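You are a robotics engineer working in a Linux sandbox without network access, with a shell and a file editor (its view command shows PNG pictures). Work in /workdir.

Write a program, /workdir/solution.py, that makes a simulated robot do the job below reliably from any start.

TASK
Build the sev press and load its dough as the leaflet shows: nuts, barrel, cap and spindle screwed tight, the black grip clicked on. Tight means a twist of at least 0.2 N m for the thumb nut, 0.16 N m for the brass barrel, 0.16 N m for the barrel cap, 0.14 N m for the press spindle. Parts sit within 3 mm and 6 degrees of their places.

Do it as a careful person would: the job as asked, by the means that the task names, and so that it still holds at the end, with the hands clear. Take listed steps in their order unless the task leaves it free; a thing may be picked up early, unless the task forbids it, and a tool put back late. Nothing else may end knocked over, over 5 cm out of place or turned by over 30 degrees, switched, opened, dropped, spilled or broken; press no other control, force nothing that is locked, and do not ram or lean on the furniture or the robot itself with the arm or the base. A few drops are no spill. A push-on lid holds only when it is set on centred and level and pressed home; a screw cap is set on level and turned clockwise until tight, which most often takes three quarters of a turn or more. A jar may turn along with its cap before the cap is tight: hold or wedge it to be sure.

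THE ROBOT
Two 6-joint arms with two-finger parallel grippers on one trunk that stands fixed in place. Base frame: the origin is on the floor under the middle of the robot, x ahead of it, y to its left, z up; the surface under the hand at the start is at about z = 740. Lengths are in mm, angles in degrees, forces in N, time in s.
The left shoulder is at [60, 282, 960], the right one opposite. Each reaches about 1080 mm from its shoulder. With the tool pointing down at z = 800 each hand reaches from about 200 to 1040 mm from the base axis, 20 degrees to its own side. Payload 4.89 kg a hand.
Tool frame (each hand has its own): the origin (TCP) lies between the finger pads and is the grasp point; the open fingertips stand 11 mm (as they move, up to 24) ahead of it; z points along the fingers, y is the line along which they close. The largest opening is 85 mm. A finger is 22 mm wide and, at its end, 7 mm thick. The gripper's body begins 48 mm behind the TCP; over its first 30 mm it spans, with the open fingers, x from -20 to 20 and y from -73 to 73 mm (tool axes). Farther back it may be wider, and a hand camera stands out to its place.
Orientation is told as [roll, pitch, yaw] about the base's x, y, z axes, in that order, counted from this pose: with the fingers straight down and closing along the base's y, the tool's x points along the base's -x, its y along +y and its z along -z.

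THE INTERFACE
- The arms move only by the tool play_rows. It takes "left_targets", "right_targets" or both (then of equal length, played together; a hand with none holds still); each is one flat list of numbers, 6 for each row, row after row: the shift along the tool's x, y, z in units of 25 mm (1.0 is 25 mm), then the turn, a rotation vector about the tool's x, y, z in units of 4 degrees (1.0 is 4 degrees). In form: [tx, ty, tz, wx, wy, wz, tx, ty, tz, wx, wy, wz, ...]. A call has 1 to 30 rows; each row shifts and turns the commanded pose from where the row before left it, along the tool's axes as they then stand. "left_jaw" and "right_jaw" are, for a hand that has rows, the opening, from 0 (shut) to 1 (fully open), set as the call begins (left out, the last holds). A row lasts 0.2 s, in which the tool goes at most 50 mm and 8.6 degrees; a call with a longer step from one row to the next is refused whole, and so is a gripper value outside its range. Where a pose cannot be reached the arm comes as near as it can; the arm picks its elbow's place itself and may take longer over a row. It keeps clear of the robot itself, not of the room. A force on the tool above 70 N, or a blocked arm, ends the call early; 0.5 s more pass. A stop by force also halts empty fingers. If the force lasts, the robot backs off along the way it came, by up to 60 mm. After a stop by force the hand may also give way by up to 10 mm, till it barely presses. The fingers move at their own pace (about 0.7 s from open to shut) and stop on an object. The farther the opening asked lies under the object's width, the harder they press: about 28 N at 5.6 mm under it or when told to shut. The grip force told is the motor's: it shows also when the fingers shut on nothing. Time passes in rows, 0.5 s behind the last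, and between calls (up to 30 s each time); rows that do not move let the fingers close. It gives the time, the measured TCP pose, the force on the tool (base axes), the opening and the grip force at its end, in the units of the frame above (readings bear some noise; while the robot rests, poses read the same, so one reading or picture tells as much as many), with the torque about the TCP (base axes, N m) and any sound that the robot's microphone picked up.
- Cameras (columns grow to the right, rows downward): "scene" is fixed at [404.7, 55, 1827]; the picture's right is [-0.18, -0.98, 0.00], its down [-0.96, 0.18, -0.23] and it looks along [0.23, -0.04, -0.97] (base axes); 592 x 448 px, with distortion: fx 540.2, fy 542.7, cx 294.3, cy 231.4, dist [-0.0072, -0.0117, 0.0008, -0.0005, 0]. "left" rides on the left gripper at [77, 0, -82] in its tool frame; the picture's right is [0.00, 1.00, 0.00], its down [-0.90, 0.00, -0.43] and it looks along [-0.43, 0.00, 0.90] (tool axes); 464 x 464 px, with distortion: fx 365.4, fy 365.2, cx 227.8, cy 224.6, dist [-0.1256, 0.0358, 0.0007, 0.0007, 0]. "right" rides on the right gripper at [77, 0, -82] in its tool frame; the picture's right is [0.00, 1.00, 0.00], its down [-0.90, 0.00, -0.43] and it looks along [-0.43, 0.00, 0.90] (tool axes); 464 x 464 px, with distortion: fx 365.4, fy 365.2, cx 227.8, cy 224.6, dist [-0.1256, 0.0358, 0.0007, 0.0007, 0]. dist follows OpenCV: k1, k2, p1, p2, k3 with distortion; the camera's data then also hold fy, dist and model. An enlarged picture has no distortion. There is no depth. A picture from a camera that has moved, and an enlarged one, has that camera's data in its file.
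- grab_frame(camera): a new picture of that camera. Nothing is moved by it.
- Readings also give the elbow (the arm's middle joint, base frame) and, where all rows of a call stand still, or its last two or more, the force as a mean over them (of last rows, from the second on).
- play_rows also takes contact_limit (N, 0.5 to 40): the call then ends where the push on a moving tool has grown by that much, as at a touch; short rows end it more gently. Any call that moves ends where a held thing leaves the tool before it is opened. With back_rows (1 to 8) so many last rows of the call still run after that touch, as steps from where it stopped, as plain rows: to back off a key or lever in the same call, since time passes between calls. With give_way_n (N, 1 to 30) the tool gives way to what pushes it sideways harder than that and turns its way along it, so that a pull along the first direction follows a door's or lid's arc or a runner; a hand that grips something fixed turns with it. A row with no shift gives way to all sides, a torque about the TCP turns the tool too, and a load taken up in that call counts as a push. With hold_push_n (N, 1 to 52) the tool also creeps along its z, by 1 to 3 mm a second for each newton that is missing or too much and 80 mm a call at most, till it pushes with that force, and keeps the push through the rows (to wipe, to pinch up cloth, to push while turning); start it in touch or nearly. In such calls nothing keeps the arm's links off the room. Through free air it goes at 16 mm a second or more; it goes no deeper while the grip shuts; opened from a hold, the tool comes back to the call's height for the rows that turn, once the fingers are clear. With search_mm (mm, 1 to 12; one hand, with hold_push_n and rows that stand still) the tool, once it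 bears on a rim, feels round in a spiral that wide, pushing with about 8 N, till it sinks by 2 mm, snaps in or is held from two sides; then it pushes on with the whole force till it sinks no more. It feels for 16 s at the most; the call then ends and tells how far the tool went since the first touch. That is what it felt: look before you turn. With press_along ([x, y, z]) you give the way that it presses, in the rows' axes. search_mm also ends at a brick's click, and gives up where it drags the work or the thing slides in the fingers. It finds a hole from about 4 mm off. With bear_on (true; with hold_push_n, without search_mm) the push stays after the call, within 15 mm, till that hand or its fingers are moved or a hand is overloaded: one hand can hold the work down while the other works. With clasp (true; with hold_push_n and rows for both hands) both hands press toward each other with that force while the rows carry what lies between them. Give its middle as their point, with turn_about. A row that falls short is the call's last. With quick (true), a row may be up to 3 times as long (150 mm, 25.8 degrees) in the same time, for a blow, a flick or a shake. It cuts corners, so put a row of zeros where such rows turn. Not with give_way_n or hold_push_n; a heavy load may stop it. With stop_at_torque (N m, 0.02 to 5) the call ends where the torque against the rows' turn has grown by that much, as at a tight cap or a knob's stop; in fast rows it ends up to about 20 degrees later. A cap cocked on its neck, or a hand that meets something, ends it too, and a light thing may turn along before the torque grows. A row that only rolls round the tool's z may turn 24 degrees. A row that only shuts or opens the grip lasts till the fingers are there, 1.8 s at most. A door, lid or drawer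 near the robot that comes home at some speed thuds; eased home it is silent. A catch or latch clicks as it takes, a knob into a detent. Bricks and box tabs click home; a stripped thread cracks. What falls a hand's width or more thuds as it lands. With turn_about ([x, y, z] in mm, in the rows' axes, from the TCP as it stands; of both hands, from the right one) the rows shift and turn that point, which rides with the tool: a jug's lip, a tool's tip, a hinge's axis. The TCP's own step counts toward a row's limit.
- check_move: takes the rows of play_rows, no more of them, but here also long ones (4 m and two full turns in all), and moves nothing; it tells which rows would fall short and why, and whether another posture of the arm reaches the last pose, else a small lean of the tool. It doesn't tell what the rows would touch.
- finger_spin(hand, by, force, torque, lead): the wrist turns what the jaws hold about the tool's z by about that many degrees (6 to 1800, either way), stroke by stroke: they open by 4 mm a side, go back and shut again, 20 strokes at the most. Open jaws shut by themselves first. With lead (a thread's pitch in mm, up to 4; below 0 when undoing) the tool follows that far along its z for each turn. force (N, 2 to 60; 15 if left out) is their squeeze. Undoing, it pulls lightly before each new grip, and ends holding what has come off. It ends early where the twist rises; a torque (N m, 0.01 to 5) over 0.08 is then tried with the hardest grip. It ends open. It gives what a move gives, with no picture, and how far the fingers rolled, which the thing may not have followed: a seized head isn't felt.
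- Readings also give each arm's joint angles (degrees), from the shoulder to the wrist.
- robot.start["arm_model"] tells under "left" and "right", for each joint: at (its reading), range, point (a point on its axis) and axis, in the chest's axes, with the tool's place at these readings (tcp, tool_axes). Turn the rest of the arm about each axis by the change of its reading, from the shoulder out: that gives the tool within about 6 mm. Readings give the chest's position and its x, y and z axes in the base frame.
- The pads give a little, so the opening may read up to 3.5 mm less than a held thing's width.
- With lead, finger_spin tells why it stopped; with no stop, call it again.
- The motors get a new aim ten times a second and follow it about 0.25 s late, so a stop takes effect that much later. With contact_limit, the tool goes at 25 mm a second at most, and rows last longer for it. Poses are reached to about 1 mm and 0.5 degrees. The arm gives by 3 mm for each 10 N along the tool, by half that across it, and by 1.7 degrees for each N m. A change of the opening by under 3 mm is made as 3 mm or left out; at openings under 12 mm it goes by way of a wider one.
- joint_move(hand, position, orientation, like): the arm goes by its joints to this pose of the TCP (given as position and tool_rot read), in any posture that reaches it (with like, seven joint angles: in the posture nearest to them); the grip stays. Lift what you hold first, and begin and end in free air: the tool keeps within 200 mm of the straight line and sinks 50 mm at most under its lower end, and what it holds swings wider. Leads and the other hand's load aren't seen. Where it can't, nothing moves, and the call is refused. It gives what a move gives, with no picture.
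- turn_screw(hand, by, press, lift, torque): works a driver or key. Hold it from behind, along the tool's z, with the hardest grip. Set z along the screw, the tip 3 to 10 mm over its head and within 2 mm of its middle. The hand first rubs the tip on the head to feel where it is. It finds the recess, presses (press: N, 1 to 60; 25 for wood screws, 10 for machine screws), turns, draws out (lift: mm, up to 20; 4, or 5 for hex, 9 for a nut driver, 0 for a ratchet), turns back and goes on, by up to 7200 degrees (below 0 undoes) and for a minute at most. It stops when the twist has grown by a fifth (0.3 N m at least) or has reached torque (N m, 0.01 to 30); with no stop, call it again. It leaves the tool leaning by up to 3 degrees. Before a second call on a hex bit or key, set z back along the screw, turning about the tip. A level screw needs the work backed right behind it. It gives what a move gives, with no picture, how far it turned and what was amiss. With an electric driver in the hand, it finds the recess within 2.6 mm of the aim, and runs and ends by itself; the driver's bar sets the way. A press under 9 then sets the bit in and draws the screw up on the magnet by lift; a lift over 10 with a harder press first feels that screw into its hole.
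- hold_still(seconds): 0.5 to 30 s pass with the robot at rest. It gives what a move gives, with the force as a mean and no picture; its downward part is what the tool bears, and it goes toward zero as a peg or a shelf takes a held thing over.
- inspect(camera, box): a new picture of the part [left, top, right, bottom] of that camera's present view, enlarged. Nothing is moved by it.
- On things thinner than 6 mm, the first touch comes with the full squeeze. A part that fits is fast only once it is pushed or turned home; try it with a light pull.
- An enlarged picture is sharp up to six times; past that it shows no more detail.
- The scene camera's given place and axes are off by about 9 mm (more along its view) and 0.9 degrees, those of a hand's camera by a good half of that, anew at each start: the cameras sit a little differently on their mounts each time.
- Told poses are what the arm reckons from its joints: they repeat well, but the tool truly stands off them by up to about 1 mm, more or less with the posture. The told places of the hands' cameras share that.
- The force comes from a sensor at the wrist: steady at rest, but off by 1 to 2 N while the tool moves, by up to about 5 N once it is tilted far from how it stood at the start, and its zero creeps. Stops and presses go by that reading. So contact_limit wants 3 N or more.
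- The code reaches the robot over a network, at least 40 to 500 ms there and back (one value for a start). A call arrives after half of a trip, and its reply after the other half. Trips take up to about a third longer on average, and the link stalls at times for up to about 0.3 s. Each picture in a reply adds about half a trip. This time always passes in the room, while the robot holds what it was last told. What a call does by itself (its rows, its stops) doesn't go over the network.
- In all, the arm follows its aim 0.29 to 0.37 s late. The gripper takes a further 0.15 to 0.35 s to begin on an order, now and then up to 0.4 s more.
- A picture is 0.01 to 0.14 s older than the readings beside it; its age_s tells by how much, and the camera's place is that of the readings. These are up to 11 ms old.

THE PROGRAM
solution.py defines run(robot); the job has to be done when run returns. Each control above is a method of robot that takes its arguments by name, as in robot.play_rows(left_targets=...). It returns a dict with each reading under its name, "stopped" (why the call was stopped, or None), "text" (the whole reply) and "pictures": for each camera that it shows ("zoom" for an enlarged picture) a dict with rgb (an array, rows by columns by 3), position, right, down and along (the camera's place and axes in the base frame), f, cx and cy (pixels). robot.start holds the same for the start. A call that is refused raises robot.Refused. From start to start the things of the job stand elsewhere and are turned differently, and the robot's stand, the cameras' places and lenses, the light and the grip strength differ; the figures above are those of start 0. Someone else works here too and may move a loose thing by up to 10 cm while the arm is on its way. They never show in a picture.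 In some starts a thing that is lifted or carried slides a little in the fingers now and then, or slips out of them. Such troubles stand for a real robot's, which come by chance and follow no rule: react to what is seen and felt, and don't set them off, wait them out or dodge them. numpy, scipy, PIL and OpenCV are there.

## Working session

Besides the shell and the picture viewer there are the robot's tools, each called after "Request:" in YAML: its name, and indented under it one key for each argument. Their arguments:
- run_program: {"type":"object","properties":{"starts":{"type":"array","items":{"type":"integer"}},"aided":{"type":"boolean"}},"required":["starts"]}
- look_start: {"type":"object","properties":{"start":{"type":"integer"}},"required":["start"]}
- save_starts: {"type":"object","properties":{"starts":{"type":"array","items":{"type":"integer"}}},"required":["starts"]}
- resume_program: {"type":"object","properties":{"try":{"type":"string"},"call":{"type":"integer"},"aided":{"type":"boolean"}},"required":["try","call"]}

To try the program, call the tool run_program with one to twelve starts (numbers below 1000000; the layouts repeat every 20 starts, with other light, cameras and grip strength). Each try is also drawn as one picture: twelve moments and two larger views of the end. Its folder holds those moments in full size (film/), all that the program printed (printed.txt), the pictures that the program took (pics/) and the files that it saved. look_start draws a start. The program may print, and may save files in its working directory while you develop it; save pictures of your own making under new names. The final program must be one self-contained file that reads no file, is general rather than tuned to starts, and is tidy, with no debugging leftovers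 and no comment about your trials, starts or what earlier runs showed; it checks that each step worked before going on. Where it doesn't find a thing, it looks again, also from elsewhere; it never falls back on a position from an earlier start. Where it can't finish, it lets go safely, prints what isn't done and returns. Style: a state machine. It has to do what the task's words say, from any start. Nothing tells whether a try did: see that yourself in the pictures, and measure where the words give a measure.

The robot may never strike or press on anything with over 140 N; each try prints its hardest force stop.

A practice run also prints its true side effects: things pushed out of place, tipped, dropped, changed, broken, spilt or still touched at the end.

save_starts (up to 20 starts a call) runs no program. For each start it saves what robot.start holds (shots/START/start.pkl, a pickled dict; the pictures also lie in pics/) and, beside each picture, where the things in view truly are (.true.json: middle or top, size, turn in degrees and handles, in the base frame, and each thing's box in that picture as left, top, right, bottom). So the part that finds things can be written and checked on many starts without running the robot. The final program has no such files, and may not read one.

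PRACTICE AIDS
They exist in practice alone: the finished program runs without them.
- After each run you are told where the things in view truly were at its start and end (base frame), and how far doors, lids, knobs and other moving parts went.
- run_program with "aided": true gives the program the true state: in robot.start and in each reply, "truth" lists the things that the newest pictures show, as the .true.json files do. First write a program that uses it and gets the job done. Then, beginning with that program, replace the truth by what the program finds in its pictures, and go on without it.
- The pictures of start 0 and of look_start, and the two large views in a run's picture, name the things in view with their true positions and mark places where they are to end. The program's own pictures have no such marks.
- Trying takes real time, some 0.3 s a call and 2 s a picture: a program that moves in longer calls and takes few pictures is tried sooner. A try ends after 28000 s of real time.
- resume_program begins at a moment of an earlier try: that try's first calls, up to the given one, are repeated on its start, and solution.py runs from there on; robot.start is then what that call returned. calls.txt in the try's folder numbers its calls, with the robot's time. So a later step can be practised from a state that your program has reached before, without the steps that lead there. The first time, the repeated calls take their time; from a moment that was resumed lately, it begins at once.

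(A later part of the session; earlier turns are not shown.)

```bash
cd /workdir; cat lg.sh; ./lg.sh 026_start121 581 680 175
```

```text
#!/bin/bash
# lg.sh DIR FROM TO : log lines between two call numbers
awk -v a=$2 -v b=$3 '/^   [0-9]+ t/{n=$1} /^#/{match($0,/call[0-9]+/);n=substr($0,RSTART+4,RLENGTH-4)} n+0>=a && n+0<=b && !/^    [a-z]/' /workdir/runs/$1/log.txt | sed 's/stopped in row//; s/; the commanded.*//; s/the force on the tool changed by as much.*/touch/; s/(right hand)//; s/(left hand)//; s/, /,/g' | cut -c1-${4:-210}
# next_step white piston call581 t1150.2
# locate barrel cap call581 t1150.2
   582 t1154.4 l n7 jaw=85 p[651.6,-148.9,865.8] r[0.2,0.0,-94.5] F[0.4,-0.9,-0.4] T[0.11,0.07,0.02] w85.1 g0.0   
   584 t1157.0 l n6 jaw=85 p[651.4,-148.4,866.2] r[0.1,0.2,26.0] F[-0.2,-0.8,-0.5] T[0.1,-0.05,0.01] w85.1 g0.1   
  > locate.recognise v[583,585] barrel cap sc0.79 su179 p[651.2,-148.2,750.1] tilt0.3 yaw-0.0 TRUE [651.0,-148.0,759.0] tilt0 z[749.0,769.0]
# pick barrel cap call585 t1157.0
  > grasp tool0 lean0 Band(width=58,height=7,depth=5) pad[ 0.   0.  14.2] open72
   586 t1160.0 l n2 jaw=72 p[651.1,-148.2,806.4] r[-0.3,-0.2,27.8] F[-0.1,-1.0,-0.3] T[0.14,-0.02,0.01] w72.4 g0.1   
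  > pick.fit v[583,585,587] barrel cap sc0.80 su273 p[651.3,-148.2,750.0] tilt0.2 yaw133.1 TRUE [651.0,-148.0,759.0] tilt0 z[749.0,769.0]
  > pick.fit v[587] barrel cap sc0.77 su97 p[651.4,-148.1,749.9] tilt0.1 yaw133.1 TRUE [651.0,-148.0,759.0] tilt0 z[749.0,769.0]
   588 t1163.7 l n11 contact=4 p[651.2,-148.2,770.2] r[-0.3,-0.2,27.8] F[0.1,-1.1,0.2] T[0.13,0.0,0.02] w72.4 g0.1   
   589 t1164.8 l n1  p[651.4,-148.2,771.3] r[-0.3,0.3,28.3] F[0.0,-0.7,-0.1] T[0.08,-0.03,0.02] w72.4 g0.0   
   590 t1167.0 l n1 jaw=0 p[651.3,-148.2,771.3] r[-0.2,0.3,28.3] F[-0.2,-0.6,0.4] T[0.13,-0.05,0.01] w57.6 g31.1   
   591 t1168.8 l n4  p[651.0,-148.1,799.8] r[-0.3,0.3,28.3] F[0.0,-0.9,-2.1] T[0.1,-0.01,0.01] w57.6 g30.1   
# fit_part barrel cap call591 t1168.8
  FAULT drop at 13/13
   592 t1172.5 l n13  p[753.3,144.6,933.6] r[0.2,0.0,46.3] F[0.2,-1.2,-2.0] T[0.14,0.03,0.0] w56.8 g29.9   
   593 t1174.2 l n1 jaw=65.8 p[753.4,144.6,933.3] r[0.2,0.0,46.3] F[0.0,-1.2,-0.5] T[0.15,-0.01,0.0] w66.3 g0.1   
   594 t1176.2 l n1 jaw=0 p[753.4,144.7,933.1] r[0.2,-0.1,46.3] F[0.3,-1.5,-0.7] T[0.19,0.04,0.01] w0.0 g25.0   
  SETBACK injected drop
# recover barrel cap call594 t1176.2
   595 t1177.3 l n1  p[753.4,144.7,933.1] r[0.2,-0.1,46.3] F[0.1,-1.5,-0.8] T[0.19,0.02,0.01] w0.0 g24.8   
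   596 t1178.4 l n1  p[753.4,144.7,933.1] r[0.2,-0.1,46.3] F[0.3,-1.5,-0.7] T[0.19,0.03,0.01] w0.0 g24.6   
   597 t1179.4 l n1  p[753.4,144.7,933.1] r[0.2,-0.1,46.3] F[-0.1,-1.4,-0.6] T[0.19,-0.03,0.02] w0.0 g25.0   
   598 t1180.9 l n1 jaw=12 p[753.4,144.7,933.1] r[0.2,-0.1,46.3] F[0.1,-1.4,-0.7] T[0.18,0.01,0.01] w12.0 g0.0   
# survey barrel cap call598 t1180.9
   599 t1183.8 l n10 jaw=85 p[448.9,479.2,1069.5] r[-0.2,-0.5,-0.1] F[0.5,-1.6,-0.2] T[0.21,0.06,0.01] w85.1 g0.0   
   600 t1186.1 l n7  p[429.7,170.0,1073.6] r[0.3,12.2,0.2] F[-0.3,-0.4,-0.9] T[0.04,-0.02,-0.01] w85.1 g0.2   
   600 t1186.1 r n7  p[428.3,-330.2,1075.1] r[0.0,12.2,0.3] F[0.7,-0.5,0.4] T[0.08,0.07,0.01] w84.7 g0.1   
   603 t1188.5 l n3  p[538.9,169.8,1074.9] r[0.2,12.3,0.1] F[-0.5,-0.7,-0.6] T[0.07,-0.07,-0.01] w85.1 g0.1   
   603 t1188.5 r n3  p[538.1,-330.0,1075.4] r[0.1,11.9,-0.2] F[0.0,-0.5,0.2] T[0.07,-0.01,0.0] w84.7 g0.1   
   606 t1190.8 l n3  p[658.6,170.5,1074.9] r[-0.2,12.1,0.0] F[-0.4,-1.4,-0.8] T[0.16,-0.05,-0.03] w85.1 g0.1   
   606 t1190.8 r n3  p[659.1,-329.4,1075.0] r[-0.2,12.2,0.3] F[1.1,-0.4,0.5] T[0.07,0.11,0.01] w84.7 g0.1   
   609 t1193.5 l n3  p[788.3,169.3,1075.0] r[0.0,11.6,0.1] F[-0.9,-1.0,-0.3] T[0.1,-0.13,-0.03] w85.1 g0.0   
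   609 t1193.5 r n3  p[788.2,-330.4,1074.2] r[0.0,11.8,-0.2] F[0.3,-0.3,0.8] T[0.06,0.0,0.01] w84.7 g0.0   
   612 t1196.7 l n6  p[788.6,431.2,1074.9] r[0.0,12.3,-0.3] F[0.2,-0.7,-1.2] T[0.06,0.04,-0.02] w85.1 g0.0   
   612 t1196.7 r n6  p[748.1,-69.8,1075.0] r[-0.1,11.8,-0.2] F[0.0,0.0,0.7] T[0.01,-0.03,0.01] w84.7 g0.1   
   615 t1199.3 l n3  p[658.9,429.0,1074.4] r[-0.2,11.8,0.1] F[-0.1,-1.4,-1.0] T[0.18,0.01,-0.05] w85.1 g0.0   
   615 t1199.3 r n3  p[658.2,-70.7,1074.8] r[0.0,12.0,0.3] F[0.2,0.0,1.0] T[0.02,-0.01,0.02] w84.7 g0.0   
   618 t1201.7 l n3  p[538.4,430.3,1074.7] r[0.1,12.0,0.1] F[0.6,-1.0,-1.5] T[0.14,0.1,-0.03] w85.1 g0.1   
   618 t1201.7 r n3  p[538.4,-70.0,1075.1] r[-0.1,12.0,-0.3] F[1.0,0.0,1.0] T[0.01,0.09,0.02] w84.7 g0.0   
   621 t1204.1 l n3  p[429.1,429.7,1074.8] r[0.2,12.0,0.2] F[0.4,-1.1,-1.2] T[0.13,0.08,-0.02] w85.1 g0.2   
   621 t1204.1 r n3  p[428.5,-70.1,1075.0] r[0.4,12.2,0.3] F[0.7,0.1,0.8] T[0.0,0.07,0.04] w84.7 g0.1   
  found 
# locate barrel cap call623 t1204.1
   624 t1237.7 r n9 jaw=85 p[450.1,-479.7,1071.6] r[0.0,-0.1,0.2] F[-0.2,-0.6,-0.5] T[0.06,-0.01,0.0] w84.7 g0.1   
   625 t1240.7 l n10 jaw=85 p[751.8,144.5,983.3] r[-0.1,0.1,18.5] F[-0.2,-0.7,-0.4] T[0.07,-0.04,0.01] w85.1 g0.1   
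   627 t1243.3 l n6 jaw=85 p[752.1,145.7,982.2] r[0.0,0.1,139.0] F[-0.1,-1.3,-0.7] T[0.15,-0.01,0.03] w85.1 g0.1   
  > locate.recognise v[626,628] barrel cap sc0.75 su168 p[752.7,145.0,867.1] tilt0.2 yaw-0.0 TRUE [753.0,145.0,876.0] tilt0 z[866.0,886.0]
# pick barrel cap call628 t1243.3
  > grasp None
  > grasp tool0 lean0 Band(width=58,height=7,depth=5) pad[ 0.   0.  14.2] open72
   629 t1247.9 l n2 jaw=72 p[752.7,144.7,923.8] r[0.0,0.0,133.6] F[-0.3,-1.6,-0.4] T[0.21,-0.05,0.02] w72.4 g0.0   
  > pick.fit v[626,628,630] barrel cap sc0.77 su253 p[752.8,145.0,867.1] tilt0.2 yaw88.9 TRUE [753.0,145.0,876.0] tilt0 z[866.0,886.0]
  > pick.fit v[630] barrel cap sc0.73 su86 p[752.9,145.1,867.2] tilt0.4 yaw88.9 TRUE [753.0,145.0,876.0] tilt0 z[866.0,886.0]
   631 t1251.5 l n11 contact=4 p[752.4,145.0,887.4] r[0.2,0.5,134.1] F[0.0,-1.3,-0.2] T[0.16,-0.01,0.02] w72.4 g0.0   
   632 t1252.7 l n1  p[753.2,145.3,888.6] r[-0.4,0.2,134.1] F[-0.2,-1.0,-0.5] T[0.11,-0.03,0.04] w72.4 g0.0   
   633 t1254.9 l n1 jaw=0 p[752.9,144.9,888.7] r[-0.4,0.2,133.8] F[0.0,-1.2,-0.1] T[0.14,-0.01,0.04] w57.2 g30.6   
   634 t1321.4 spin {'hand': 'left','by': -1080,'force': 40,'lead': -3} t: 1321.4 left_position: [751.5,146.0,894.6] left_tool_rot: [-0.1,0.1,144.2] left_ft_force: [0.1,-1.1,-
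   635 t1322.5 l n1  p[751.5,146.0,894.5] r[-0.1,0.1,144.2] F[0.0,-1.1,-1.1] T[0.14,0.01,0.02] w71.6 g0.0   
   636 t1323.7 l n1  p[751.5,146.0,894.5] r[-0.1,0.1,144.2] F[0.2,-0.9,-1.2] T[0.11,0.03,0.02] w71.6 g0.0   
   637 t1324.7 l n1  p[751.5,146.0,894.5] r[-0.1,0.1,144.2] F[0.2,-1.1,-1.2] T[0.14,0.04,0.02] w71.6 g0.0   
   638 t1344.0 spin {'hand': 'left','by': -1080,'force': 40,'lead': -3} t: 1344.0 left_position: [752.5,145.6,899.2] left_tool_rot: [0.2,0.1,144.1] left_ft_force: [0.2,-1.2,-4
   639 t1345.7 l n4  p[752.5,145.5,928.6] r[0.2,0.1,144.1] F[-0.1,-1.0,-4.7] T[0.12,0.0,0.0] w56.8 g30.8   
# set_down barrel cap call639 t1345.7
   640 t1348.9 l n11  p[559.6,139.5,786.6] r[0.0,0.1,120.1] F[-1.2,-0.1,0.0] T[0.15,-0.1,0.06] w56.4 g28.0   
  > see_load.fit v[641] barrel cap sc0.10 su-38 p[559.4,139.7,765.3] tilt0.1 yaw75.1 TRUE [554.0,147.0,804.0] tilt60 z[764.0,845.0]
  > see_load.best_fit v[641] barrel cap sc0.15 su-25 p[554.4,141.3,770.0] tilt4.0 yaw77.2 TRUE [554.0,147.0,804.0] tilt60 z[764.0,845.0]
  SETBACK the part does not show in the fingers
# recover barrel cap call641 t1348.9
   642 t1352.0 l n7 contact=8 p[559.8,139.6,806.6] r[0.0,0.1,120.1] F[0.2,-1.2,-4.0] T[0.17,0.07,0.01] w56.4 g28.7   
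# set_down barrel cap call642 t1352.0
   643 t1353.2 l n1  p[559.9,139.9,786.6] r[0.0,0.1,120.1] F[-0.4,-1.2,-2.5] T[0.19,0.01,0.02] w56.4 g28.3   
  > see_load.fit v[644] barrel cap sc0.10 su-39 p[559.8,140.1,765.2] tilt0.1 yaw75.1 TRUE [555.0,148.0,804.0] tilt60 z[764.0,844.0]
  > see_load.best_fit v[644] barrel cap sc0.17 su-23 p[562.3,143.0,772.2] tilt13.1 yaw72.2 TRUE [555.0,148.0,804.0] tilt60 z[764.0,844.0]
  SETBACK the part does not show in the fingers
# recover barrel cap call644 t1353.2
   645 t1356.2 l n7 contact=8 p[560.5,140.3,806.1] r[0.0,0.0,120.1] F[-0.3,-0.7,-4.4] T[0.12,-0.02,0.01] w56.4 g27.9   
# set_down barrel cap call645 t1356.2
   646 t1357.3 l n1  p[559.7,139.1,786.9] r[0.0,0.0,120.1] F[0.2,-1.1,-3.4] T[0.18,0.05,0.03] w56.4 g28.4   
  > see_load.fit v[647] barrel cap sc0.09 su-41 p[559.5,139.3,765.6] tilt0.2 yaw75.1 TRUE [554.0,147.0,804.0] tilt60 z[764.0,845.0]
  > see_load.best_fit v[647] barrel cap sc0.17 su-25 p[559.5,143.6,771.2] tilt5.6 yaw73.7 TRUE [554.0,147.0,804.0] tilt60 z[764.0,845.0]
  SETBACK the part does not show in the fingers
# recover barrel cap call647 t1357.3
   648 t1360.3 l n7 contact=8 p[559.6,139.4,806.6] r[0.0,0.0,120.1] F[-0.3,-1.1,-4.0] T[0.17,-0.02,0.0] w56.4 g28.1   
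# set_down barrel cap call648 t1360.3
   649 t1361.5 l n1  p[560.2,139.9,786.8] r[0.0,0.1,120.1] F[-0.4,-1.1,-2.2] T[0.15,0.07,0.01] w56.4 g28.3   
  > see_load.fit v[650] barrel cap sc0.10 su-40 p[560.1,140.1,765.4] tilt0.1 yaw75.1 TRUE [555.0,147.0,805.0] tilt60 z[764.0,845.0]
  > see_load.best_fit v[650] barrel cap sc0.17 su-24 p[559.4,145.3,770.3] tilt6.9 yaw73.7 TRUE [555.0,147.0,805.0] tilt60 z[764.0,845.0]
  SETBACK the part does not show in the fingers
# recover barrel cap call650 t1361.5
   651 t1364.5 l n7 contact=8 p[560.3,140.0,806.5] r[0.0,0.1,120.1] F[0.4,-1.3,-4.6] T[0.21,0.09,0.02] w56.4 g28.1   
# set_down barrel cap call651 t1364.5
   652 t1365.7 l n1  p[559.2,139.5,787.1] r[0.0,0.1,119.6] F[-0.7,-1.2,-1.0] T[0.2,-0.03,0.02] w56.4 g28.0   
  > see_load.fit v[653] barrel cap sc0.11 su-37 p[559.1,139.7,765.7] tilt0.2 yaw74.6 TRUE [554.0,147.0,805.0] tilt59 z[765.0,845.0]
  > see_load.best_fit v[653] barrel cap sc0.18 su-23 p[558.9,144.9,771.0] tilt2.6 yaw73.2 TRUE [554.0,147.0,805.0] tilt59 z[765.0,845.0]
  SETBACK the part does not show in the fingers
# recover barrel cap call653 t1365.7
   654 t1368.9 l n7 contact=8 p[560.3,139.8,806.8] r[0.0,0.0,119.6] F[0.3,-0.3,-4.3] T[0.05,0.08,0.0] w56.4 g28.3   
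# set_down barrel cap call654 t1368.9
   655 t1370.3 l n1  p[559.5,139.8,787.2] r[0.0,0.1,120.1] F[-1.2,-0.7,-1.1] T[0.09,-0.03,0.01] w56.4 g27.8   
  > see_load.fit v[656] barrel cap sc0.09 su-40 p[559.4,139.9,765.8] tilt0.1 yaw75.1 TRUE [554.0,147.0,805.0] tilt59 z[765.0,845.0]
  > see_load.best_fit v[656] barrel cap sc0.14 su-25 p[554.2,140.3,771.1] tilt3.4 yaw77.7 TRUE [554.0,147.0,805.0] tilt59 z[765.0,845.0]
  SETBACK the part does not show in the fingers
# recover barrel cap call656 t1370.3
   657 t1373.4 l n7 contact=8 p[559.6,139.9,806.5] r[0.0,-0.1,120.1] F[0.2,-0.7,-4.0] T[0.12,0.05,-0.01] w56.4 g27.5   
# set_down barrel cap call657 t1373.4
   658 t1374.7 l n1  p[559.6,139.9,787.1] r[0.0,0.0,120.1] F[-0.4,-0.9,-0.8] T[0.16,0.05,0.01] w56.4 g28.8   
  > see_load.fit v[659] barrel cap sc0.09 su-40 p[559.4,140.1,765.8] tilt0.1 yaw75.1 TRUE [554.0,147.0,805.0] tilt59 z[765.0,845.0]
  > see_load.best_fit v[659] barrel cap sc0.17 su-25 p[559.6,144.8,771.0] tilt0.5 yaw73.6 TRUE [554.0,147.0,805.0] tilt59 z[765.0,845.0]
  SETBACK the part does not show in the fingers
# recover barrel cap call659 t1374.7
   660 t1377.7 l n7 contact=8 p[560.3,139.7,806.1] r[0.0,-0.1,120.1] F[0.2,-0.9,-4.3] T[0.14,0.07,0.0] w56.4 g27.6   
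# set_down barrel cap call660 t1377.7
   661 t1378.9 l n1  p[559.9,139.5,787.2] r[0.0,0.0,120.1] F[-0.1,-1.0,-1.0] T[0.14,0.0,0.03] w56.4 g28.6   
  > see_load.fit v[662] barrel cap sc0.09 su-41 p[559.8,139.7,765.9] tilt0.1 yaw75.1 TRUE [554.0,147.0,805.0] tilt59 z[765.0,846.0]
  > see_load.best_fit v[662] barrel cap sc0.16 su-25 p[559.4,144.8,770.8] tilt6.2 yaw73.6 TRUE [554.0,147.0,805.0] tilt59 z[765.0,846.0]
  SETBACK the part does not show in the fingers
# recover barrel cap call662 t1378.9
   663 t1381.8 l n7 contact=8 p[560.3,139.8,807.1] r[0.0,-0.1,120.1] F[-0.3,-1.2,-3.9] T[0.18,-0.01,0.0] w56.4 g27.8   
# set_down barrel cap call663 t1381.8
   664 t1383.0 l n1  p[559.4,139.9,787.0] r[0.0,0.0,120.1] F[-1.3,-0.7,-0.6] T[0.12,-0.03,0.02] w56.4 g28.4   
  > see_load.fit v[665] barrel cap sc0.10 su-39 p[559.2,140.1,765.7] tilt0.1 yaw75.1 TRUE [554.0,147.0,805.0] tilt59 z[765.0,845.0]
  > see_load.best_fit v[665] barrel cap sc0.16 su-25 p[560.6,143.8,771.4] tilt2.4 yaw73.3 TRUE [554.0,147.0,805.0] tilt59 z[765.0,845.0]
  SETBACK the part does not show in the fingers
# recover barrel cap call665 t1383.0
   666 t1385.9 l n7 contact=8 p[559.9,140.1,806.4] r[0.0,-0.1,120.1] F[0.2,-0.7,-4.0] T[0.1,0.06,0.01] w56.4 g27.9   
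# set_down barrel cap call666 t1385.9
   667 t1387.1 l n1  p[560.0,140.0,786.5] r[0.1,0.4,119.6] F[-0.8,-1.0,-1.6] T[0.16,-0.01,0.02] w56.4 g28.0   
  > see_load.fit v[668] barrel cap sc0.09 su-41 p[559.8,140.1,765.2] tilt0.4 yaw74.6 TRUE [554.0,148.0,805.0] tilt59 z[765.0,845.0]
  > see_load.best_fit v[668] barrel cap sc0.16 su-25 p[554.2,142.1,770.8] tilt9.1 yaw76.7 TRUE [554.0,148.0,805.0] tilt59 z[765.0,845.0]
  SETBACK the part does not show in the fingers
# recover barrel cap call668 t1387.1
   669 t1390.1 l n7 contact=8 p[560.0,139.7,806.5] r[0.1,0.4,119.6] F[0.3,-1.2,-4.5] T[0.18,0.07,0.0] w56.4 g28.5   
# set_down barrel cap call669 t1390.1
   670 t1391.2 l n1  p[559.8,139.8,786.7] r[0.0,-0.1,120.1] F[-1.1,-0.5,-0.9] T[0.15,-0.05,0.02] w56.4 g28.2   
  > see_load.fit v[671] barrel cap sc0.08 su-41 p[559.6,140.1,765.4] tilt0.2 yaw75.1 TRUE [554.0,147.0,805.0] tilt59 z[765.0,845.0]
  > see_load.best_fit v[671] barrel cap sc0.14 su-26 p[553.5,141.5,770.0] tilt4.5 yaw77.9 TRUE [554.0,147.0,805.0] tilt59 z[765.0,845.0]
  SETBACK the part does not show in the fingers
# recover barrel cap call671 t1391.2
   672 t1394.1 l n7 contact=8 p[559.9,139.8,805.5] r[0.1,-0.2,120.1] F[0.2,-1.2,-4.5] T[0.18,0.07,0.0] w56.4 g28.0   
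# set_down barrel cap call672 t1394.1
   673 t1395.4 l n1  p[560.0,139.9,787.1] r[-0.3,0.2,120.1] F[0.2,-0.8,-3.9] T[0.12,0.06,0.04] w56.4 g28.3   
  > see_load.fit v[674] barrel cap sc0.08 su-44 p[560.0,140.1,765.7] tilt0.3 yaw75.1 TRUE [554.0,148.0,806.0] tilt59 z[765.0,846.0]
  > see_load.best_fit v[674] barrel cap sc0.17 su-24 p[559.4,145.3,770.3] tilt4.8 yaw73.7 TRUE [554.0,148.0,806.0] tilt59 z[765.0,846.0]
  SETBACK the part does not show in the fingers
# give_up barrel cap call674 t1395.4
# set_down barrel cap call674 t1395.4
   675 t1397.3 l n1  p[560.3,140.0,786.6] r[0.2,0.1,120.1] F[0.1,-1.1,-2.5] T[0.16,0.03,0.04] w56.4 g28.2   
  > see_load.fit v[676] barrel cap sc0.09 su-42 p[560.1,140.1,765.3] tilt0.3 yaw75.1 TRUE [555.0,148.0,805.0] tilt59 z[765.0,845.0]
  > see_load.best_fit v[676] barrel cap sc0.16 su-26 p[562.2,142.9,772.3] tilt12.7 yaw72.5 TRUE [555.0,148.0,805.0] tilt59 z[765.0,845.0]
  SETBACK the part does not show in the fingers
   677 t1399.4 l n9 contact=4 p[560.4,140.0,786.4] r[0.3,0.0,120.1] F[-0.1,-0.5,-3.9] T[0.09,0.03,0.02] w56.4 g27.7 STOP  3 : touch
   678 t1400.9 l n1 jaw=65.4 p[560.4,140.0,786.5] r[0.2,0.1,120.1] F[0.3,-0.8,-0.7] T[0.1,0.03,0.02] w65.5 g0.8   
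   679 t1402.4 l n3  p[560.2,139.9,821.8] r[0.3,0.1,120.1] F[-0.1,-1.6,-0.9] T[0.21,0.0,0.01] w65.5 g0.1   
   680 t1406.3 l n15 jaw=85 p[450.9,478.4,1071.8] r[0.3,0.0,-0.3] F[-0.7,-0.9,-1.0] T[0.12,-0.11,0.0] w85.1 g0.1   
```

```bash
cd /workdir; cat src/a_head.py; sed -n 150,259p src/b_shapes.py; cat exp/fault.py
```

```text
"""Builds a sev press with two arms: finds each part by its outline, fits it, and checks it."""
import collections
import contextlib
import copy
import functools
import itertools
import math

import cv2
import numpy as np
from numpy.lib.stride_tricks import sliding_window_view
from scipy.spatial.transform import Rotation

EX, EY, EZ = np.eye(3)
TOOL_DOWN = np.diag([-1.0, 1.0, -1.0])


# ---------------------------------------------------------------- geometry

def unit(v):
    return np.asarray(v, float) / max(np.linalg.norm(v), 1e-12)


def turn(axis, degrees):
    return cv2.Rodrigues(unit(axis) * math.radians(degrees))[0]


def rotvec(R):
    return Rotation.from_matrix(R).as_rotvec(degrees=True)


def angle_between(a, b):
    return math.degrees(math.acos(np.clip(unit(a) @ unit(b), -1, 1)))


def swing(a, b):
    """The shortest rotation that takes direction a to direction b."""
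    axis = np.cross(a, b)
    if np.linalg.norm(axis) < 1e-9:
        axis = np.cross(a, EX if abs(a[0]) < 0.9 else EY)
    return turn(axis, angle_between(a, b))


def heading(degrees):
    return np.array([math.cos(math.radians(degrees)), math.sin(math.radians(degrees)), 0.0])


def bearing(v):
    return math.degrees(math.atan2(v[1], v[0]))


def wrap(degrees, period=360.0):
    return (degrees + period / 2) % period - period / 2


def tool_rotation(yaw, pitch=0.0):
    return turn(EZ, yaw) @ turn(EY, pitch) @ TOOL_DOWN


class Pose:
    def __init__(self, p=(0, 0, 0), R=None):
        self.p = np.array(p, float)
        self.R = np.eye(3) if R is None else np.array(R, float)

    def __matmul__(self, other):
        return Pose(self.p + self.R @ other.p, self.R @ other.R)

    def inverse(self):
        return Pose(-self.R.T @ self.p, self.R.T)

    def apply(self, points):
        return np.asarray(points, float) @ self.R.T + self.p

    def local(self, points):
        return (np.asarray(points, float) - self.p) @ self.R

    def moved(self, shift):
        return Pose(self.p + shift, self.R)

    def nudged(self, step):
        """This pose after a shift (mm) and a turn (radians) along its own axes."""
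        return self @ Pose(step[:3], cv2.Rodrigues(np.array(step[3:], float))[0])

    def near(self, other, distance, degrees):
        return np.linalg.norm(self.p - other.p) < distance and np.linalg.norm(rotvec(self.R.T @ other.R)) < degrees

    @property
    def axis(self):
        return self.R[:, 2]

    @property
    def tilt(self):
        return angle_between(self.axis, EZ)

        self.height = self.cloud[:, 2].max()
        self.middle = np.array([0, 0, self.height / 2])
        self.core = self.middle if period or len(solids) == 1 and isinstance(solids[0], Lathe) else self.cloud.mean(0)
        self.reach = np.linalg.norm(self.cloud - self.core, axis=1).max()
        self.radius = np.linalg.norm(self.cloud[:, :2], axis=1).max()
        self.can_lie = self.height > self.radius

    def distance(self, points):
        return np.min([solid.distance(points) for solid in self.solids], axis=0)

    def hides(self, points, eye):
        return np.any([solid.hides(points, eye) for solid in self.solids], axis=0)

    def outline(self, eye, coarseness=1.0):
        curves = [curve for solid in self.solids for curve in solid.outline(eye, self.step * coarseness)]
        points, tangents = (np.vstack(part) for part in zip(*curves))
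        shown = ~self.hides(points, eye)
        return points[shown], tangents[shown]


STUD_ANGLES = (90, 210, 330)
STUDS = [60 * heading(angle) for angle in STUD_ANGLES]

BASE = Shape("press base", "red", [
    Lathe([(0, 0), (79, 0, SOFT), (80, 1.5), (80, 9.8), (77.6, 12, SOFT), (34.5, 12, SOFT), (33.8, 15.7, SOFT),
           (30.6, 15.7), (29, 12, SOFT), (0, 12)]),
    *[Lathe([(0, 12), (4, 12, SOFT), (4, 67, SOFT), (3, 68), (0, 68)], at) for at in STUDS]], 4.0, 120)
BARE_STUDS = Shape("studs", "pale", BASE.solids[1:], 2.0, 120)
DISH = Shape("catch dish", "pale", [
    Lathe([(0, 0), (27, 0), (37, 24), (35, 24), (25.5, 4), (0, 4)])], 3.0)
SLEEVE = Shape("leg sleeve", "black", [Lathe([(5.5, 0), (9, 0), (9, 42), (5.5, 42)])], 1.5)
CRADLE = Shape("cradle", "red", [
    Lathe([(20, 0), (34, 0), (34, 8), (28, 8, SOFT), (28, 14), (25.8, 14), (24.9, 8), (20, 8)]),
    *[Lathe([(5.9, 0, SOFT), (12.5, 0), (12.5, 8), (4.6, 8)], at) for at in STUDS],
    *[Block((33, -8, 0), (50, 8, 8), angle, edges=(0,)) for angle in STUD_ANGLES]], 3.0, 120)
NUT = Shape("thumb nut", "gold", [
    Lathe([(5, 0), (8, 0), (8, 4), (12.9, 4), (12.9, 15), (4.3, 15)])], 1.5)
DIE = Shape("steel die", "pale", [Lathe([(0, 0), (24.4, 0), (24.4, 12), (21.2, 12), (21.2, 3), (0, 3)])])
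BARREL = Shape("brass barrel", "gold", [
    Lathe([(28.5, 0), (32, 0), (32, 14.4), (24.7, 14.4), (24.7, 65.5), (22.4, 65.5), (21.2, 62, SOFT),
           (21.2, 11.5), (28.5, 11.5, SOFT)])], 3.0)
DOUGH = Shape("dough roll", "gold", [
    Lathe([(0, 0), (15.85, 0), (17.45, 2.25, ROUND), (19.2, 4.4, ROUND), (19.2, 33.6, ROUND), (17.45, 35.75, ROUND),
           (15.85, 38), (0, 38)])])
PISTON = Shape("white piston", "pale", [
    Lathe([(0, 0), (18.5, 0, SOFT), (20.5, 2), (20.5, 20), (18.5, 22), (0, 22)])])
CAP = Shape("barrel cap", "gold", [
    Lathe([(25.3, 0), (29, 0), (29, 12), (12.5, 12), (12.5, 20), (7, 20), (5.3, 14, SOFT), (5.3, 7, SOFT),
           (25.3, 7, SOFT)])], 2.5)
SPINDLE = Shape("press spindle", "pale", [
    Lathe([(0, -1.45), (3.1, -1.45), (4.7, 2.75, ROUND), (4.7, 45.6, SOFT), (12.75, 45.6), (12.75, 57.75),
           (5, 57.75, SOFT), (5, 66.05, ROUND), (3.7, 67.75), (0, 67.75)])], 1.5)
GRIP = Shape("black hand grip", "black", [
    Lathe([(6.9, 0), (16, 0), (16, 11.5), (25, 11.5, SOFT), (27, 14), (27, 23.5), (0, 26), (0, 11), (6.9, 11, SOFT)],
          lobes=12, lobe_depth=1.0)], 1.5, 30)
BOARD = Shape("board", "wood", [Block((-135, -135, 0), (135, 135, 9), edges=(0, 1))], 6.0, 90)
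HOLDER = Shape("spindle holder", "wood", [Block((76, 76, 9), (104, 104, 29))])
RAILS = Shape("cradle rails", "wood", [Block((x - 4, 5, 9), (x + 4, 95, 17)) for x in (32, 68)])
LEAFLET = Shape("leaflet", "pale", [
    Block((0, -220, 0), (2, 220, 320)), Block((2, -218, 30), (40, 218, 300), edges=())], 8.0)
WALL = Shape("wall", "pale", [Block((0, -1000, 0), (60, 1000, 250))], 40.0)
REVERSIBLE = (SLEEVE, DOUGH, PISTON)  # alike at both ends


class Item:
    """A thing at a pose. score is the share of its outline that was seen; support grows with its length too."""

    def __init__(self, shape, pose, score=1.0, support=0.0):
        self.shape, self.pose, self.score, self.support = shape, pose, score, support

    @property
    def middle(self):
        return self.pose.apply(self.shape.middle)

    @property
    def cloud(self):
        return self.pose.apply(self.shape.cloud)

    @property
    def lowest(self):
        return self.cloud[:, 2].min()

    def overlaps(self, other):
        """Whether the two cannot both be where they are seen."""
        gaps = self.distance(other.cloud), other.distance(self.cloud)
        return any(np.mean(gap < 0.5) > 0.35 or np.mean(gap < -1.4) > 0.1 for gap in gaps)

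    def gap(self, points):
        """The least that the distance to these points can be."""
        return np.linalg.norm(self.pose.apply(self.shape.core) - points, axis=-1) - self.shape.reach

    def distance(self, points):
        return self.shape.distance(self.pose.local(points))

    def hides(self, points, eye):
        return self.shape.hides(self.pose.local(points), self.pose.local(eye))


def fingertip_lead(opening):
    """How far the fingertips stand ahead of the TCP."""
    return math.sqrt(57.15 ** 2 - (min(opening, 86) / 2 - 5) ** 2) - 32.7


def finger_blocks(opening):
    tip, half = fingertip_lead(opening), opening / 2
    return [Block((-wide, side * inner, tip - far), (wide, side * outer, tip - near))
            for side in (-1, 1) for wide, inner, outer, near, far in (
                (11, half, half + 7.5, 0, 14), (11, half, half + 14, 14, 38),
                (18, half + 2, half + 30, 38, 66))]



# ---- development only: faults
import random
def faults(spy,job):
    G=globals();rng=random.Random(str(spy.start['left_position'])+str(spy.start['pictures']['left']['f'])+SALT)
    todo={}
    for k,st in enumerate(STEPS):
        f=[]
        if st.shape in(DISH,CRADLE,DIE,CAP,GRIP) and rng.random()<P_FLIP*(.5 if st.shape is DISH else 1): f.append('flip')
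        if rng.random()<P_DROP*(.6 if st.shape in(SLEEVE,NUT) else 1 if k<8 else 1.4): f.append('drop')
        if st.thread and rng.random()<P_UNDO: f.append('undo')
        todo[st]=f
    print('faults',[(s.shape.name.split()[-1],f) for s,f in todo.items() if f])
    cg=Job.choose_grasp;rt=G['resting_tilts']
    def choose_grasp(self):
        if 'flip' in todo[self.step] and self.part.pose.tilt<20:
            todo[self.step].remove('flip');G['TOPPLING_TILT']=108
            w,arm=self.world,self.arm;spots=w.free_spots(self.arms,self.part.shape.reach)
            g=plan_grasp(w,arm,self.part,108,70,lambda load,band:plan_setting_down(w,arm,spots,load,band.width,108,2.5))
            if g:
                spy.log('  FAULT flip');G['resting_tilts']=lambda s:[108];return g,self.set_down
            G['TOPPLING_TILT']=72
        return cg(self)
    Job.choose_grasp=choose_grasp
    sv=Job.survey
    def survey(self):
        G['TOPPLING_TILT']=72;G['resting_tilts']=rt;return sv(self)
    Job.survey=survey
    tv=World.travel
    def travel(self,arm,goal,opening=None):
        if arm.load and 'drop' in todo[job.step] and G['TOPPLING_TILT']==72:
            todo[job.step].remove('drop');poses=self.route(arm,arm.pose,goal,arm.opening,36)
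            near=[i for i,p in enumerate(poses) if np.linalg.norm((p.p-goal.p)[:2])<90];k=rng.choice(near+near[-1:]*2)+1;spy.log(f'  FAULT drop at {k}/{len(poses)}')
            arm.follow(poses[:k]);arm.play([STILL],arm.opening+9);arm.set_jaws(0)
            raise Setback('injected drop')
        return tv(self,arm,goal,opening)
    World.travel=travel
    ns=Job.next_step
    def next_step(self):
        if 'undo' in todo[self.step]:
            todo[self.step].remove('undo');spy.log('  FAULT undo')
            self.fast=False;self.part=Item(self.step.shape,Pose(self.seat_foot(self.step.home)));self.world.loose.append(self.part);self.at=None
            return self.locate
        return ns(self)
    Job.next_step=next_step
SALT='b';P_FLIP=.08;P_DROP=.24;P_UNDO=0
```

```bash
cd /workdir; grep -n "^#\|FAULT\|SETBACK\|spin {" runs/026_start139/log.txt | sed -n '/barrel cap/,$p' | cut -c1-140 | head -90
```

```text
696:# locate barrel cap call551 t1001.9
700:# pick barrel cap call555 t1008.8
702:  FAULT flip
710:# set_down barrel cap call561 t1021.1
717:# survey barrel cap call566 t1032.2
745:# locate barrel cap call591 t1053.6
750:# pick barrel cap call596 t1081.8
760:# set_down barrel cap call601 t1095.6
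761:  FAULT drop at 17/21
765:  SETBACK injected drop
766:# recover barrel cap call604 t1102.7
772:# survey barrel cap call609 t1109.8
800:# locate barrel cap call634 t1134.0
805:# pick barrel cap call639 t1163.9
816:# set_down barrel cap call645 t1178.9
823:# survey barrel cap call650 t1188.7
851:# locate barrel cap call675 t1209.7
856:# pick barrel cap call680 t1238.1
866:# set_down barrel cap call685 t1251.4
873:# survey barrel cap call690 t1261.2
901:# locate barrel cap call715 t1283.5
906:# pick barrel cap call720 t1312.8
918:# set_down barrel cap call727 t1326.4
925:# survey barrel cap call732 t1336.2
953:# locate barrel cap call757 t1360.2
958:# pick barrel cap call762 t1385.9
969:# fit_part barrel cap call770 t1398.0
979:# start_thread barrel cap call777 t1409.9
983:# screw barrel cap call780 t1417.1
996:# check barrel cap call792 t1444.5
1000:# next_step barrel cap call795 t1446.0
1001:# locate press spindle call795 t1446.0
1006:# pick press spindle call800 t1457.0
1015:# fit_part press spindle call806 t1471.6
1016:  FAULT drop at 17/17
1020:  SETBACK injected drop
1021:# recover press spindle call809 t1478.3
1026:# survey press spindle call813 t1482.3
1053:# locate press spindle call838 t1504.6
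1058:# pick press spindle call843 t1542.0
1066:   848 t1593.1 spin {'hand': 'right', 'by': -1620.0, 'force': 40, 'lead': -4} t: 1593.1 left_position: [449.3, 479.5, 1069.7] left_tool
1070:   852 t1598.1 spin {'hand': 'right', 'by': -1620.0, 'force': 40, 'lead': -4} t: 1598.1 left_position: [449.2, 479.5, 1069.7] left_tool
1074:   856 t1603.0 spin {'hand': 'right', 'by': -1620.0, 'force': 40, 'lead': -4} t: 1603.0 left_position: [449.3, 479.5, 1069.7] left_tool
1078:   860 t1607.9 spin {'hand': 'right', 'by': -1620.0, 'force': 40, 'lead': -4} t: 1607.9 left_position: [449.2, 479.6, 1069.7] left_tool
1082:   864 t1612.8 spin {'hand': 'right', 'by': -1620.0, 'force': 40, 'lead': -4} t: 1612.8 left_position: [449.3, 479.5, 1069.7] left_tool
1086:   868 t1617.8 spin {'hand': 'right', 'by': -1620.0, 'force': 40, 'lead': -4} t: 1617.8 left_position: [449.2, 479.5, 1069.7] left_tool
1094:  SETBACK it did not come up with the hand
1095:# recover press spindle call875 t1624.7
1100:# survey press spindle call879 t1628.7
1127:# locate press spindle call904 t1653.1
1132:# pick press spindle call909 t1690.7
1141:   915 t1754.4 spin {'hand': 'right', 'by': -1620.0, 'force': 40, 'lead': -4} t: 1754.4 left_position: [449.6, 479.3, 1070.2] left_tool
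1145:   919 t1760.2 spin {'hand': 'right', 'by': -1620.0, 'force': 40, 'lead': -4} t: 1760.2 left_position: [449.6, 479.2, 1070.1] left_tool
1149:   923 t1765.1 spin {'hand': 'right', 'by': -1620.0, 'force': 40, 'lead': -4} t: 1765.1 left_position: [449.6, 479.3, 1070.1] left_tool
1153:   927 t1770.0 spin {'hand': 'right', 'by': -1620.0, 'force': 40, 'lead': -4} t: 1770.0 left_position: [449.6, 479.3, 1070.2] left_tool
1157:   931 t1775.0 spin {'hand': 'right', 'by': -1620.0, 'force': 40, 'lead': -4} t: 1775.0 left_position: [449.6, 479.3, 1070.1] left_tool
1161:   935 t1779.9 spin {'hand': 'right', 'by': -1620.0, 'force': 40, 'lead': -4} t: 1779.9 left_position: [449.6, 479.3, 1070.1] left_tool
1169:  SETBACK it did not come up with the hand
1170:# recover press spindle call942 t1786.8
1175:# survey press spindle call946 t1790.8
1202:# locate press spindle call971 t1813.8
1207:# pick press spindle call976 t1851.2
1217:   983 t1930.8 spin {'hand': 'right', 'by': -1620.0, 'force': 40, 'lead': -4} t: 1930.8 left_position: [449.7, 479.0, 1069.7] left_tool
1221:   987 t1935.7 spin {'hand': 'right', 'by': -1620.0, 'force': 40, 'lead': -4} t: 1935.7 left_position: [449.7, 479.0, 1069.7] left_tool
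1225:   991 t1940.6 spin {'hand': 'right', 'by': -1620.0, 'force': 40, 'lead': -4} t: 1940.6 left_position: [449.7, 479.0, 1069.7] left_tool
1229:   995 t1945.5 spin {'hand': 'right', 'by': -1620.0, 'force': 40, 'lead': -4} t: 1945.5 left_position: [449.7, 479.0, 1069.7] left_tool
1233:   999 t1950.4 spin {'hand': 'right', 'by': -1620.0, 'force': 40, 'lead': -4} t: 1950.4 left_position: [449.7, 479.0, 1069.7] left_tool
1237:   1003 t1955.4 spin {'hand': 'right', 'by': -1620.0, 'force': 40, 'lead': -4} t: 1955.4 left_position: [449.7, 479.0, 1069.7] left_too
1245:  SETBACK it did not come up with the hand
1246:# recover press spindle call1010 t1962.3
1251:# survey press spindle call1014 t1966.3
1278:# locate press spindle call1039 t1988.2
1283:# pick press spindle call1044 t2025.0
1291:   1049 t2078.9 spin {'hand': 'right', 'by': -1620.0, 'force': 40, 'lead': -4} t: 2078.9 left_position: [449.5, 479.4, 1070.2] left_too
1295:   1053 t2083.8 spin {'hand': 'right', 'by': -1620.0, 'force': 40, 'lead': -4} t: 2083.8 left_position: [449.5, 479.4, 1070.2] left_too
1299:   1057 t2088.8 spin {'hand': 'right', 'by': -1620.0, 'force': 40, 'lead': -4} t: 2088.8 left_position: [449.5, 479.5, 1070.2] left_too
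1303:   1061 t2093.7 spin {'hand': 'right', 'by': -1620.0, 'force': 40, 'lead': -4} t: 2093.7 left_position: [449.5, 479.5, 1070.2] left_too
1307:   1065 t2098.6 spin {'hand': 'right', 'by': -1620.0, 'force': 40, 'lead': -4} t: 2098.6 left_position: [449.5, 479.5, 1070.2] left_too
1311:   1069 t2103.6 spin {'hand': 'right', 'by': -1620.0, 'force': 40, 'lead': -4} t: 2103.6 left_position: [449.5, 479.4, 1070.3] left_too
1319:  SETBACK it did not come up with the hand
1320:# recover press spindle call1076 t2110.5
1325:# survey press spindle call1080 t2114.7
1352:# locate press spindle call1105 t2138.5
1357:# pick press spindle call1110 t2174.6
1365:   1115 t2218.6 spin {'hand': 'right', 'by': -1620.0, 'force': 40, 'lead': -4} t: 2218.6 left_position: [449.3, 480.8, 1069.3] left_too
1367:# set_down press spindle call1116 t2220.1
1375:# locate press spindle call1122 t2230.1
1379:  SETBACK it is not where it was seen
1380:# recover press spindle call1126 t2234.3
1383:# survey press spindle call1128 t2239.6
```

```bash
cd /workdir; grep -n "^#\|FAULT\|SETBACK\|spin {" runs/026_start137/log.txt | sed -n '/barrel cap/,$p' | cut -c1-140 | head -70; grep "spin {" runs/026_start121/log.txt | cut -c1-1500 | head -3
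```

```text
793:# locate barrel cap call616 t1156.7
798:# pick barrel cap call621 t1168.0
807:# fit_part barrel cap call627 t1178.7
808:  FAULT drop at 11/13
812:  SETBACK injected drop
813:# recover barrel cap call630 t1185.1
819:# survey barrel cap call635 t1192.9
847:# locate barrel cap call660 t1215.3
852:# pick barrel cap call665 t1237.0
865:# set_down barrel cap call673 t1255.9
872:# survey barrel cap call678 t1267.7
900:# locate barrel cap call703 t1291.8
905:# pick barrel cap call708 t1316.9
913:# fit_part barrel cap call713 t1329.8
926:# fit_part barrel cap call723 t1363.1
940:# set_down barrel cap call734 t1393.3
948:# locate barrel cap call740 t1403.9
952:# pick barrel cap call744 t1408.0
962:# set_down barrel cap call749 t1421.0
969:# survey barrel cap call754 t1432.2
997:# locate barrel cap call779 t1454.9
1002:# pick barrel cap call784 t1471.1
1017:  SETBACK it did not come up with the hand
1018:# recover barrel cap call794 t1492.1
1024:# survey barrel cap call799 t1499.5
1052:# locate barrel cap call824 t1521.3
1057:# pick barrel cap call829 t1537.7
1067:# set_down barrel cap call834 t1553.1
1074:# survey barrel cap call839 t1564.3
1102:# locate barrel cap call864 t1584.8
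1107:# pick barrel cap call869 t1604.9
1117:# set_down barrel cap call874 t1618.6
1124:# survey barrel cap call879 t1628.8
1152:# locate barrel cap call904 t1648.9
1157:# pick barrel cap call909 t1674.7
1167:# set_down barrel cap call914 t1688.5
1174:# survey barrel cap call919 t1698.8
1202:# locate barrel cap call944 t1720.4
1207:# pick barrel cap call949 t1741.7
1217:# set_down barrel cap call954 t1755.9
1224:# survey barrel cap call959 t1766.6
1252:# locate barrel cap call984 t1789.3
1257:# pick barrel cap call989 t1806.5
1268:# set_down barrel cap call995 t1821.5
1275:# survey barrel cap call1000 t1832.1
1303:# locate barrel cap call1025 t1853.6
1308:# pick barrel cap call1030 t1874.8
1318:# set_down barrel cap call1035 t1889.2
1325:# survey barrel cap call1040 t1899.0
1353:# locate barrel cap call1065 t1923.0
1358:# pick barrel cap call1070 t1945.2
1368:# set_down barrel cap call1075 t1959.2
1375:# survey barrel cap call1080 t1968.6
1403:# give_up barrel cap call1105 t1989.8
   634 t1321.4 spin {'hand': 'left', 'by': -1080, 'force': 40, 'lead': -3} t: 1321.4 left_position: [751.5, 146.0, 894.6] left_tool_rot: [-0.1, 0.1, 144.2] left_ft_force: [0.1, -1.1, -1.2] left_mean force: [0.07, -0.98, -1.24] left_ft_torque: [0.13, 0.02, 0.01] left_gripper_width: 71.6 left_gripper_force: 0.1 left_joint angles: [11.3, 39.4, 0.0, 73.4, 112.9, 90.1, 155.5] left_elbow: [323.0, 359.8, 1288.0] right_position: [450.4, -480.4, 1071.6] right_tool_rot: [-0.2, -0.1, 0.2] right_ft_force: [-0.1, -1.0, -0.1] right_mean force: [-0.1, -0.76, -0.15] right_ft_torque: [0.13, -0.02, 0.0] right_gripper_width: 84.7 right_gripper_force: 0.0 right_joint angles: [-28.5, -16.0, 0.0, 114.1, 98.3, 90.1, -28.7] right_elbow: [-39.8, -358.0, 1368.9] chest position: [0.1, 0.1, 959.9] chest axes: [[1.0, 0.0, 0.0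], [0.0, 1.0, 0.0], [0.0, 0.0, 1.0]] fingers rolled: -730.0 strokes: 5
   638 t1344.0 spin {'hand': 'left', 'by': -1080, 'force': 40, 'lead': -3} t: 1344.0 left_position: [752.5, 145.6, 899.2] left_tool_rot: [0.2, 0.1, 144.1] left_ft_force: [0.2, -1.2, -4.5] left_ft_torque: [0.14, 0.02, 0.01] left_gripper_width: 56.8 left_gripper_force: 30.9 left_joint angles: [11.2, 39.3, 0.0, 72.8, 112.1, 89.8, 155.3] left_elbow: [322.9, 361.1, 1289.1] right_position: [450.5, -480.3, 1071.6] right_tool_rot: [-0.2, -0.1, 0.2] right_ft_force: [0.1, -0.6, 0.0] right_ft_torque: [0.09, -0.01, -0.01] right_gripper_width: 84.7 right_gripper_force: 0.0 right_joint angles: [-28.5, -16.0, 0.0, 114.1, 98.3, 90.1, -28.7] right_elbow: [-39.8, -358.0, 1368.9] chest position: [0.2, 0.1, 959.9] chest axes: [[1.0, 0.0, -0.0001], [0.0, 1.0, 0.0], [0.0001, 0.0, 1.0]] fingers rolled: -180.0 strokes: 2 stopped: it has come off its thread and is still held
```

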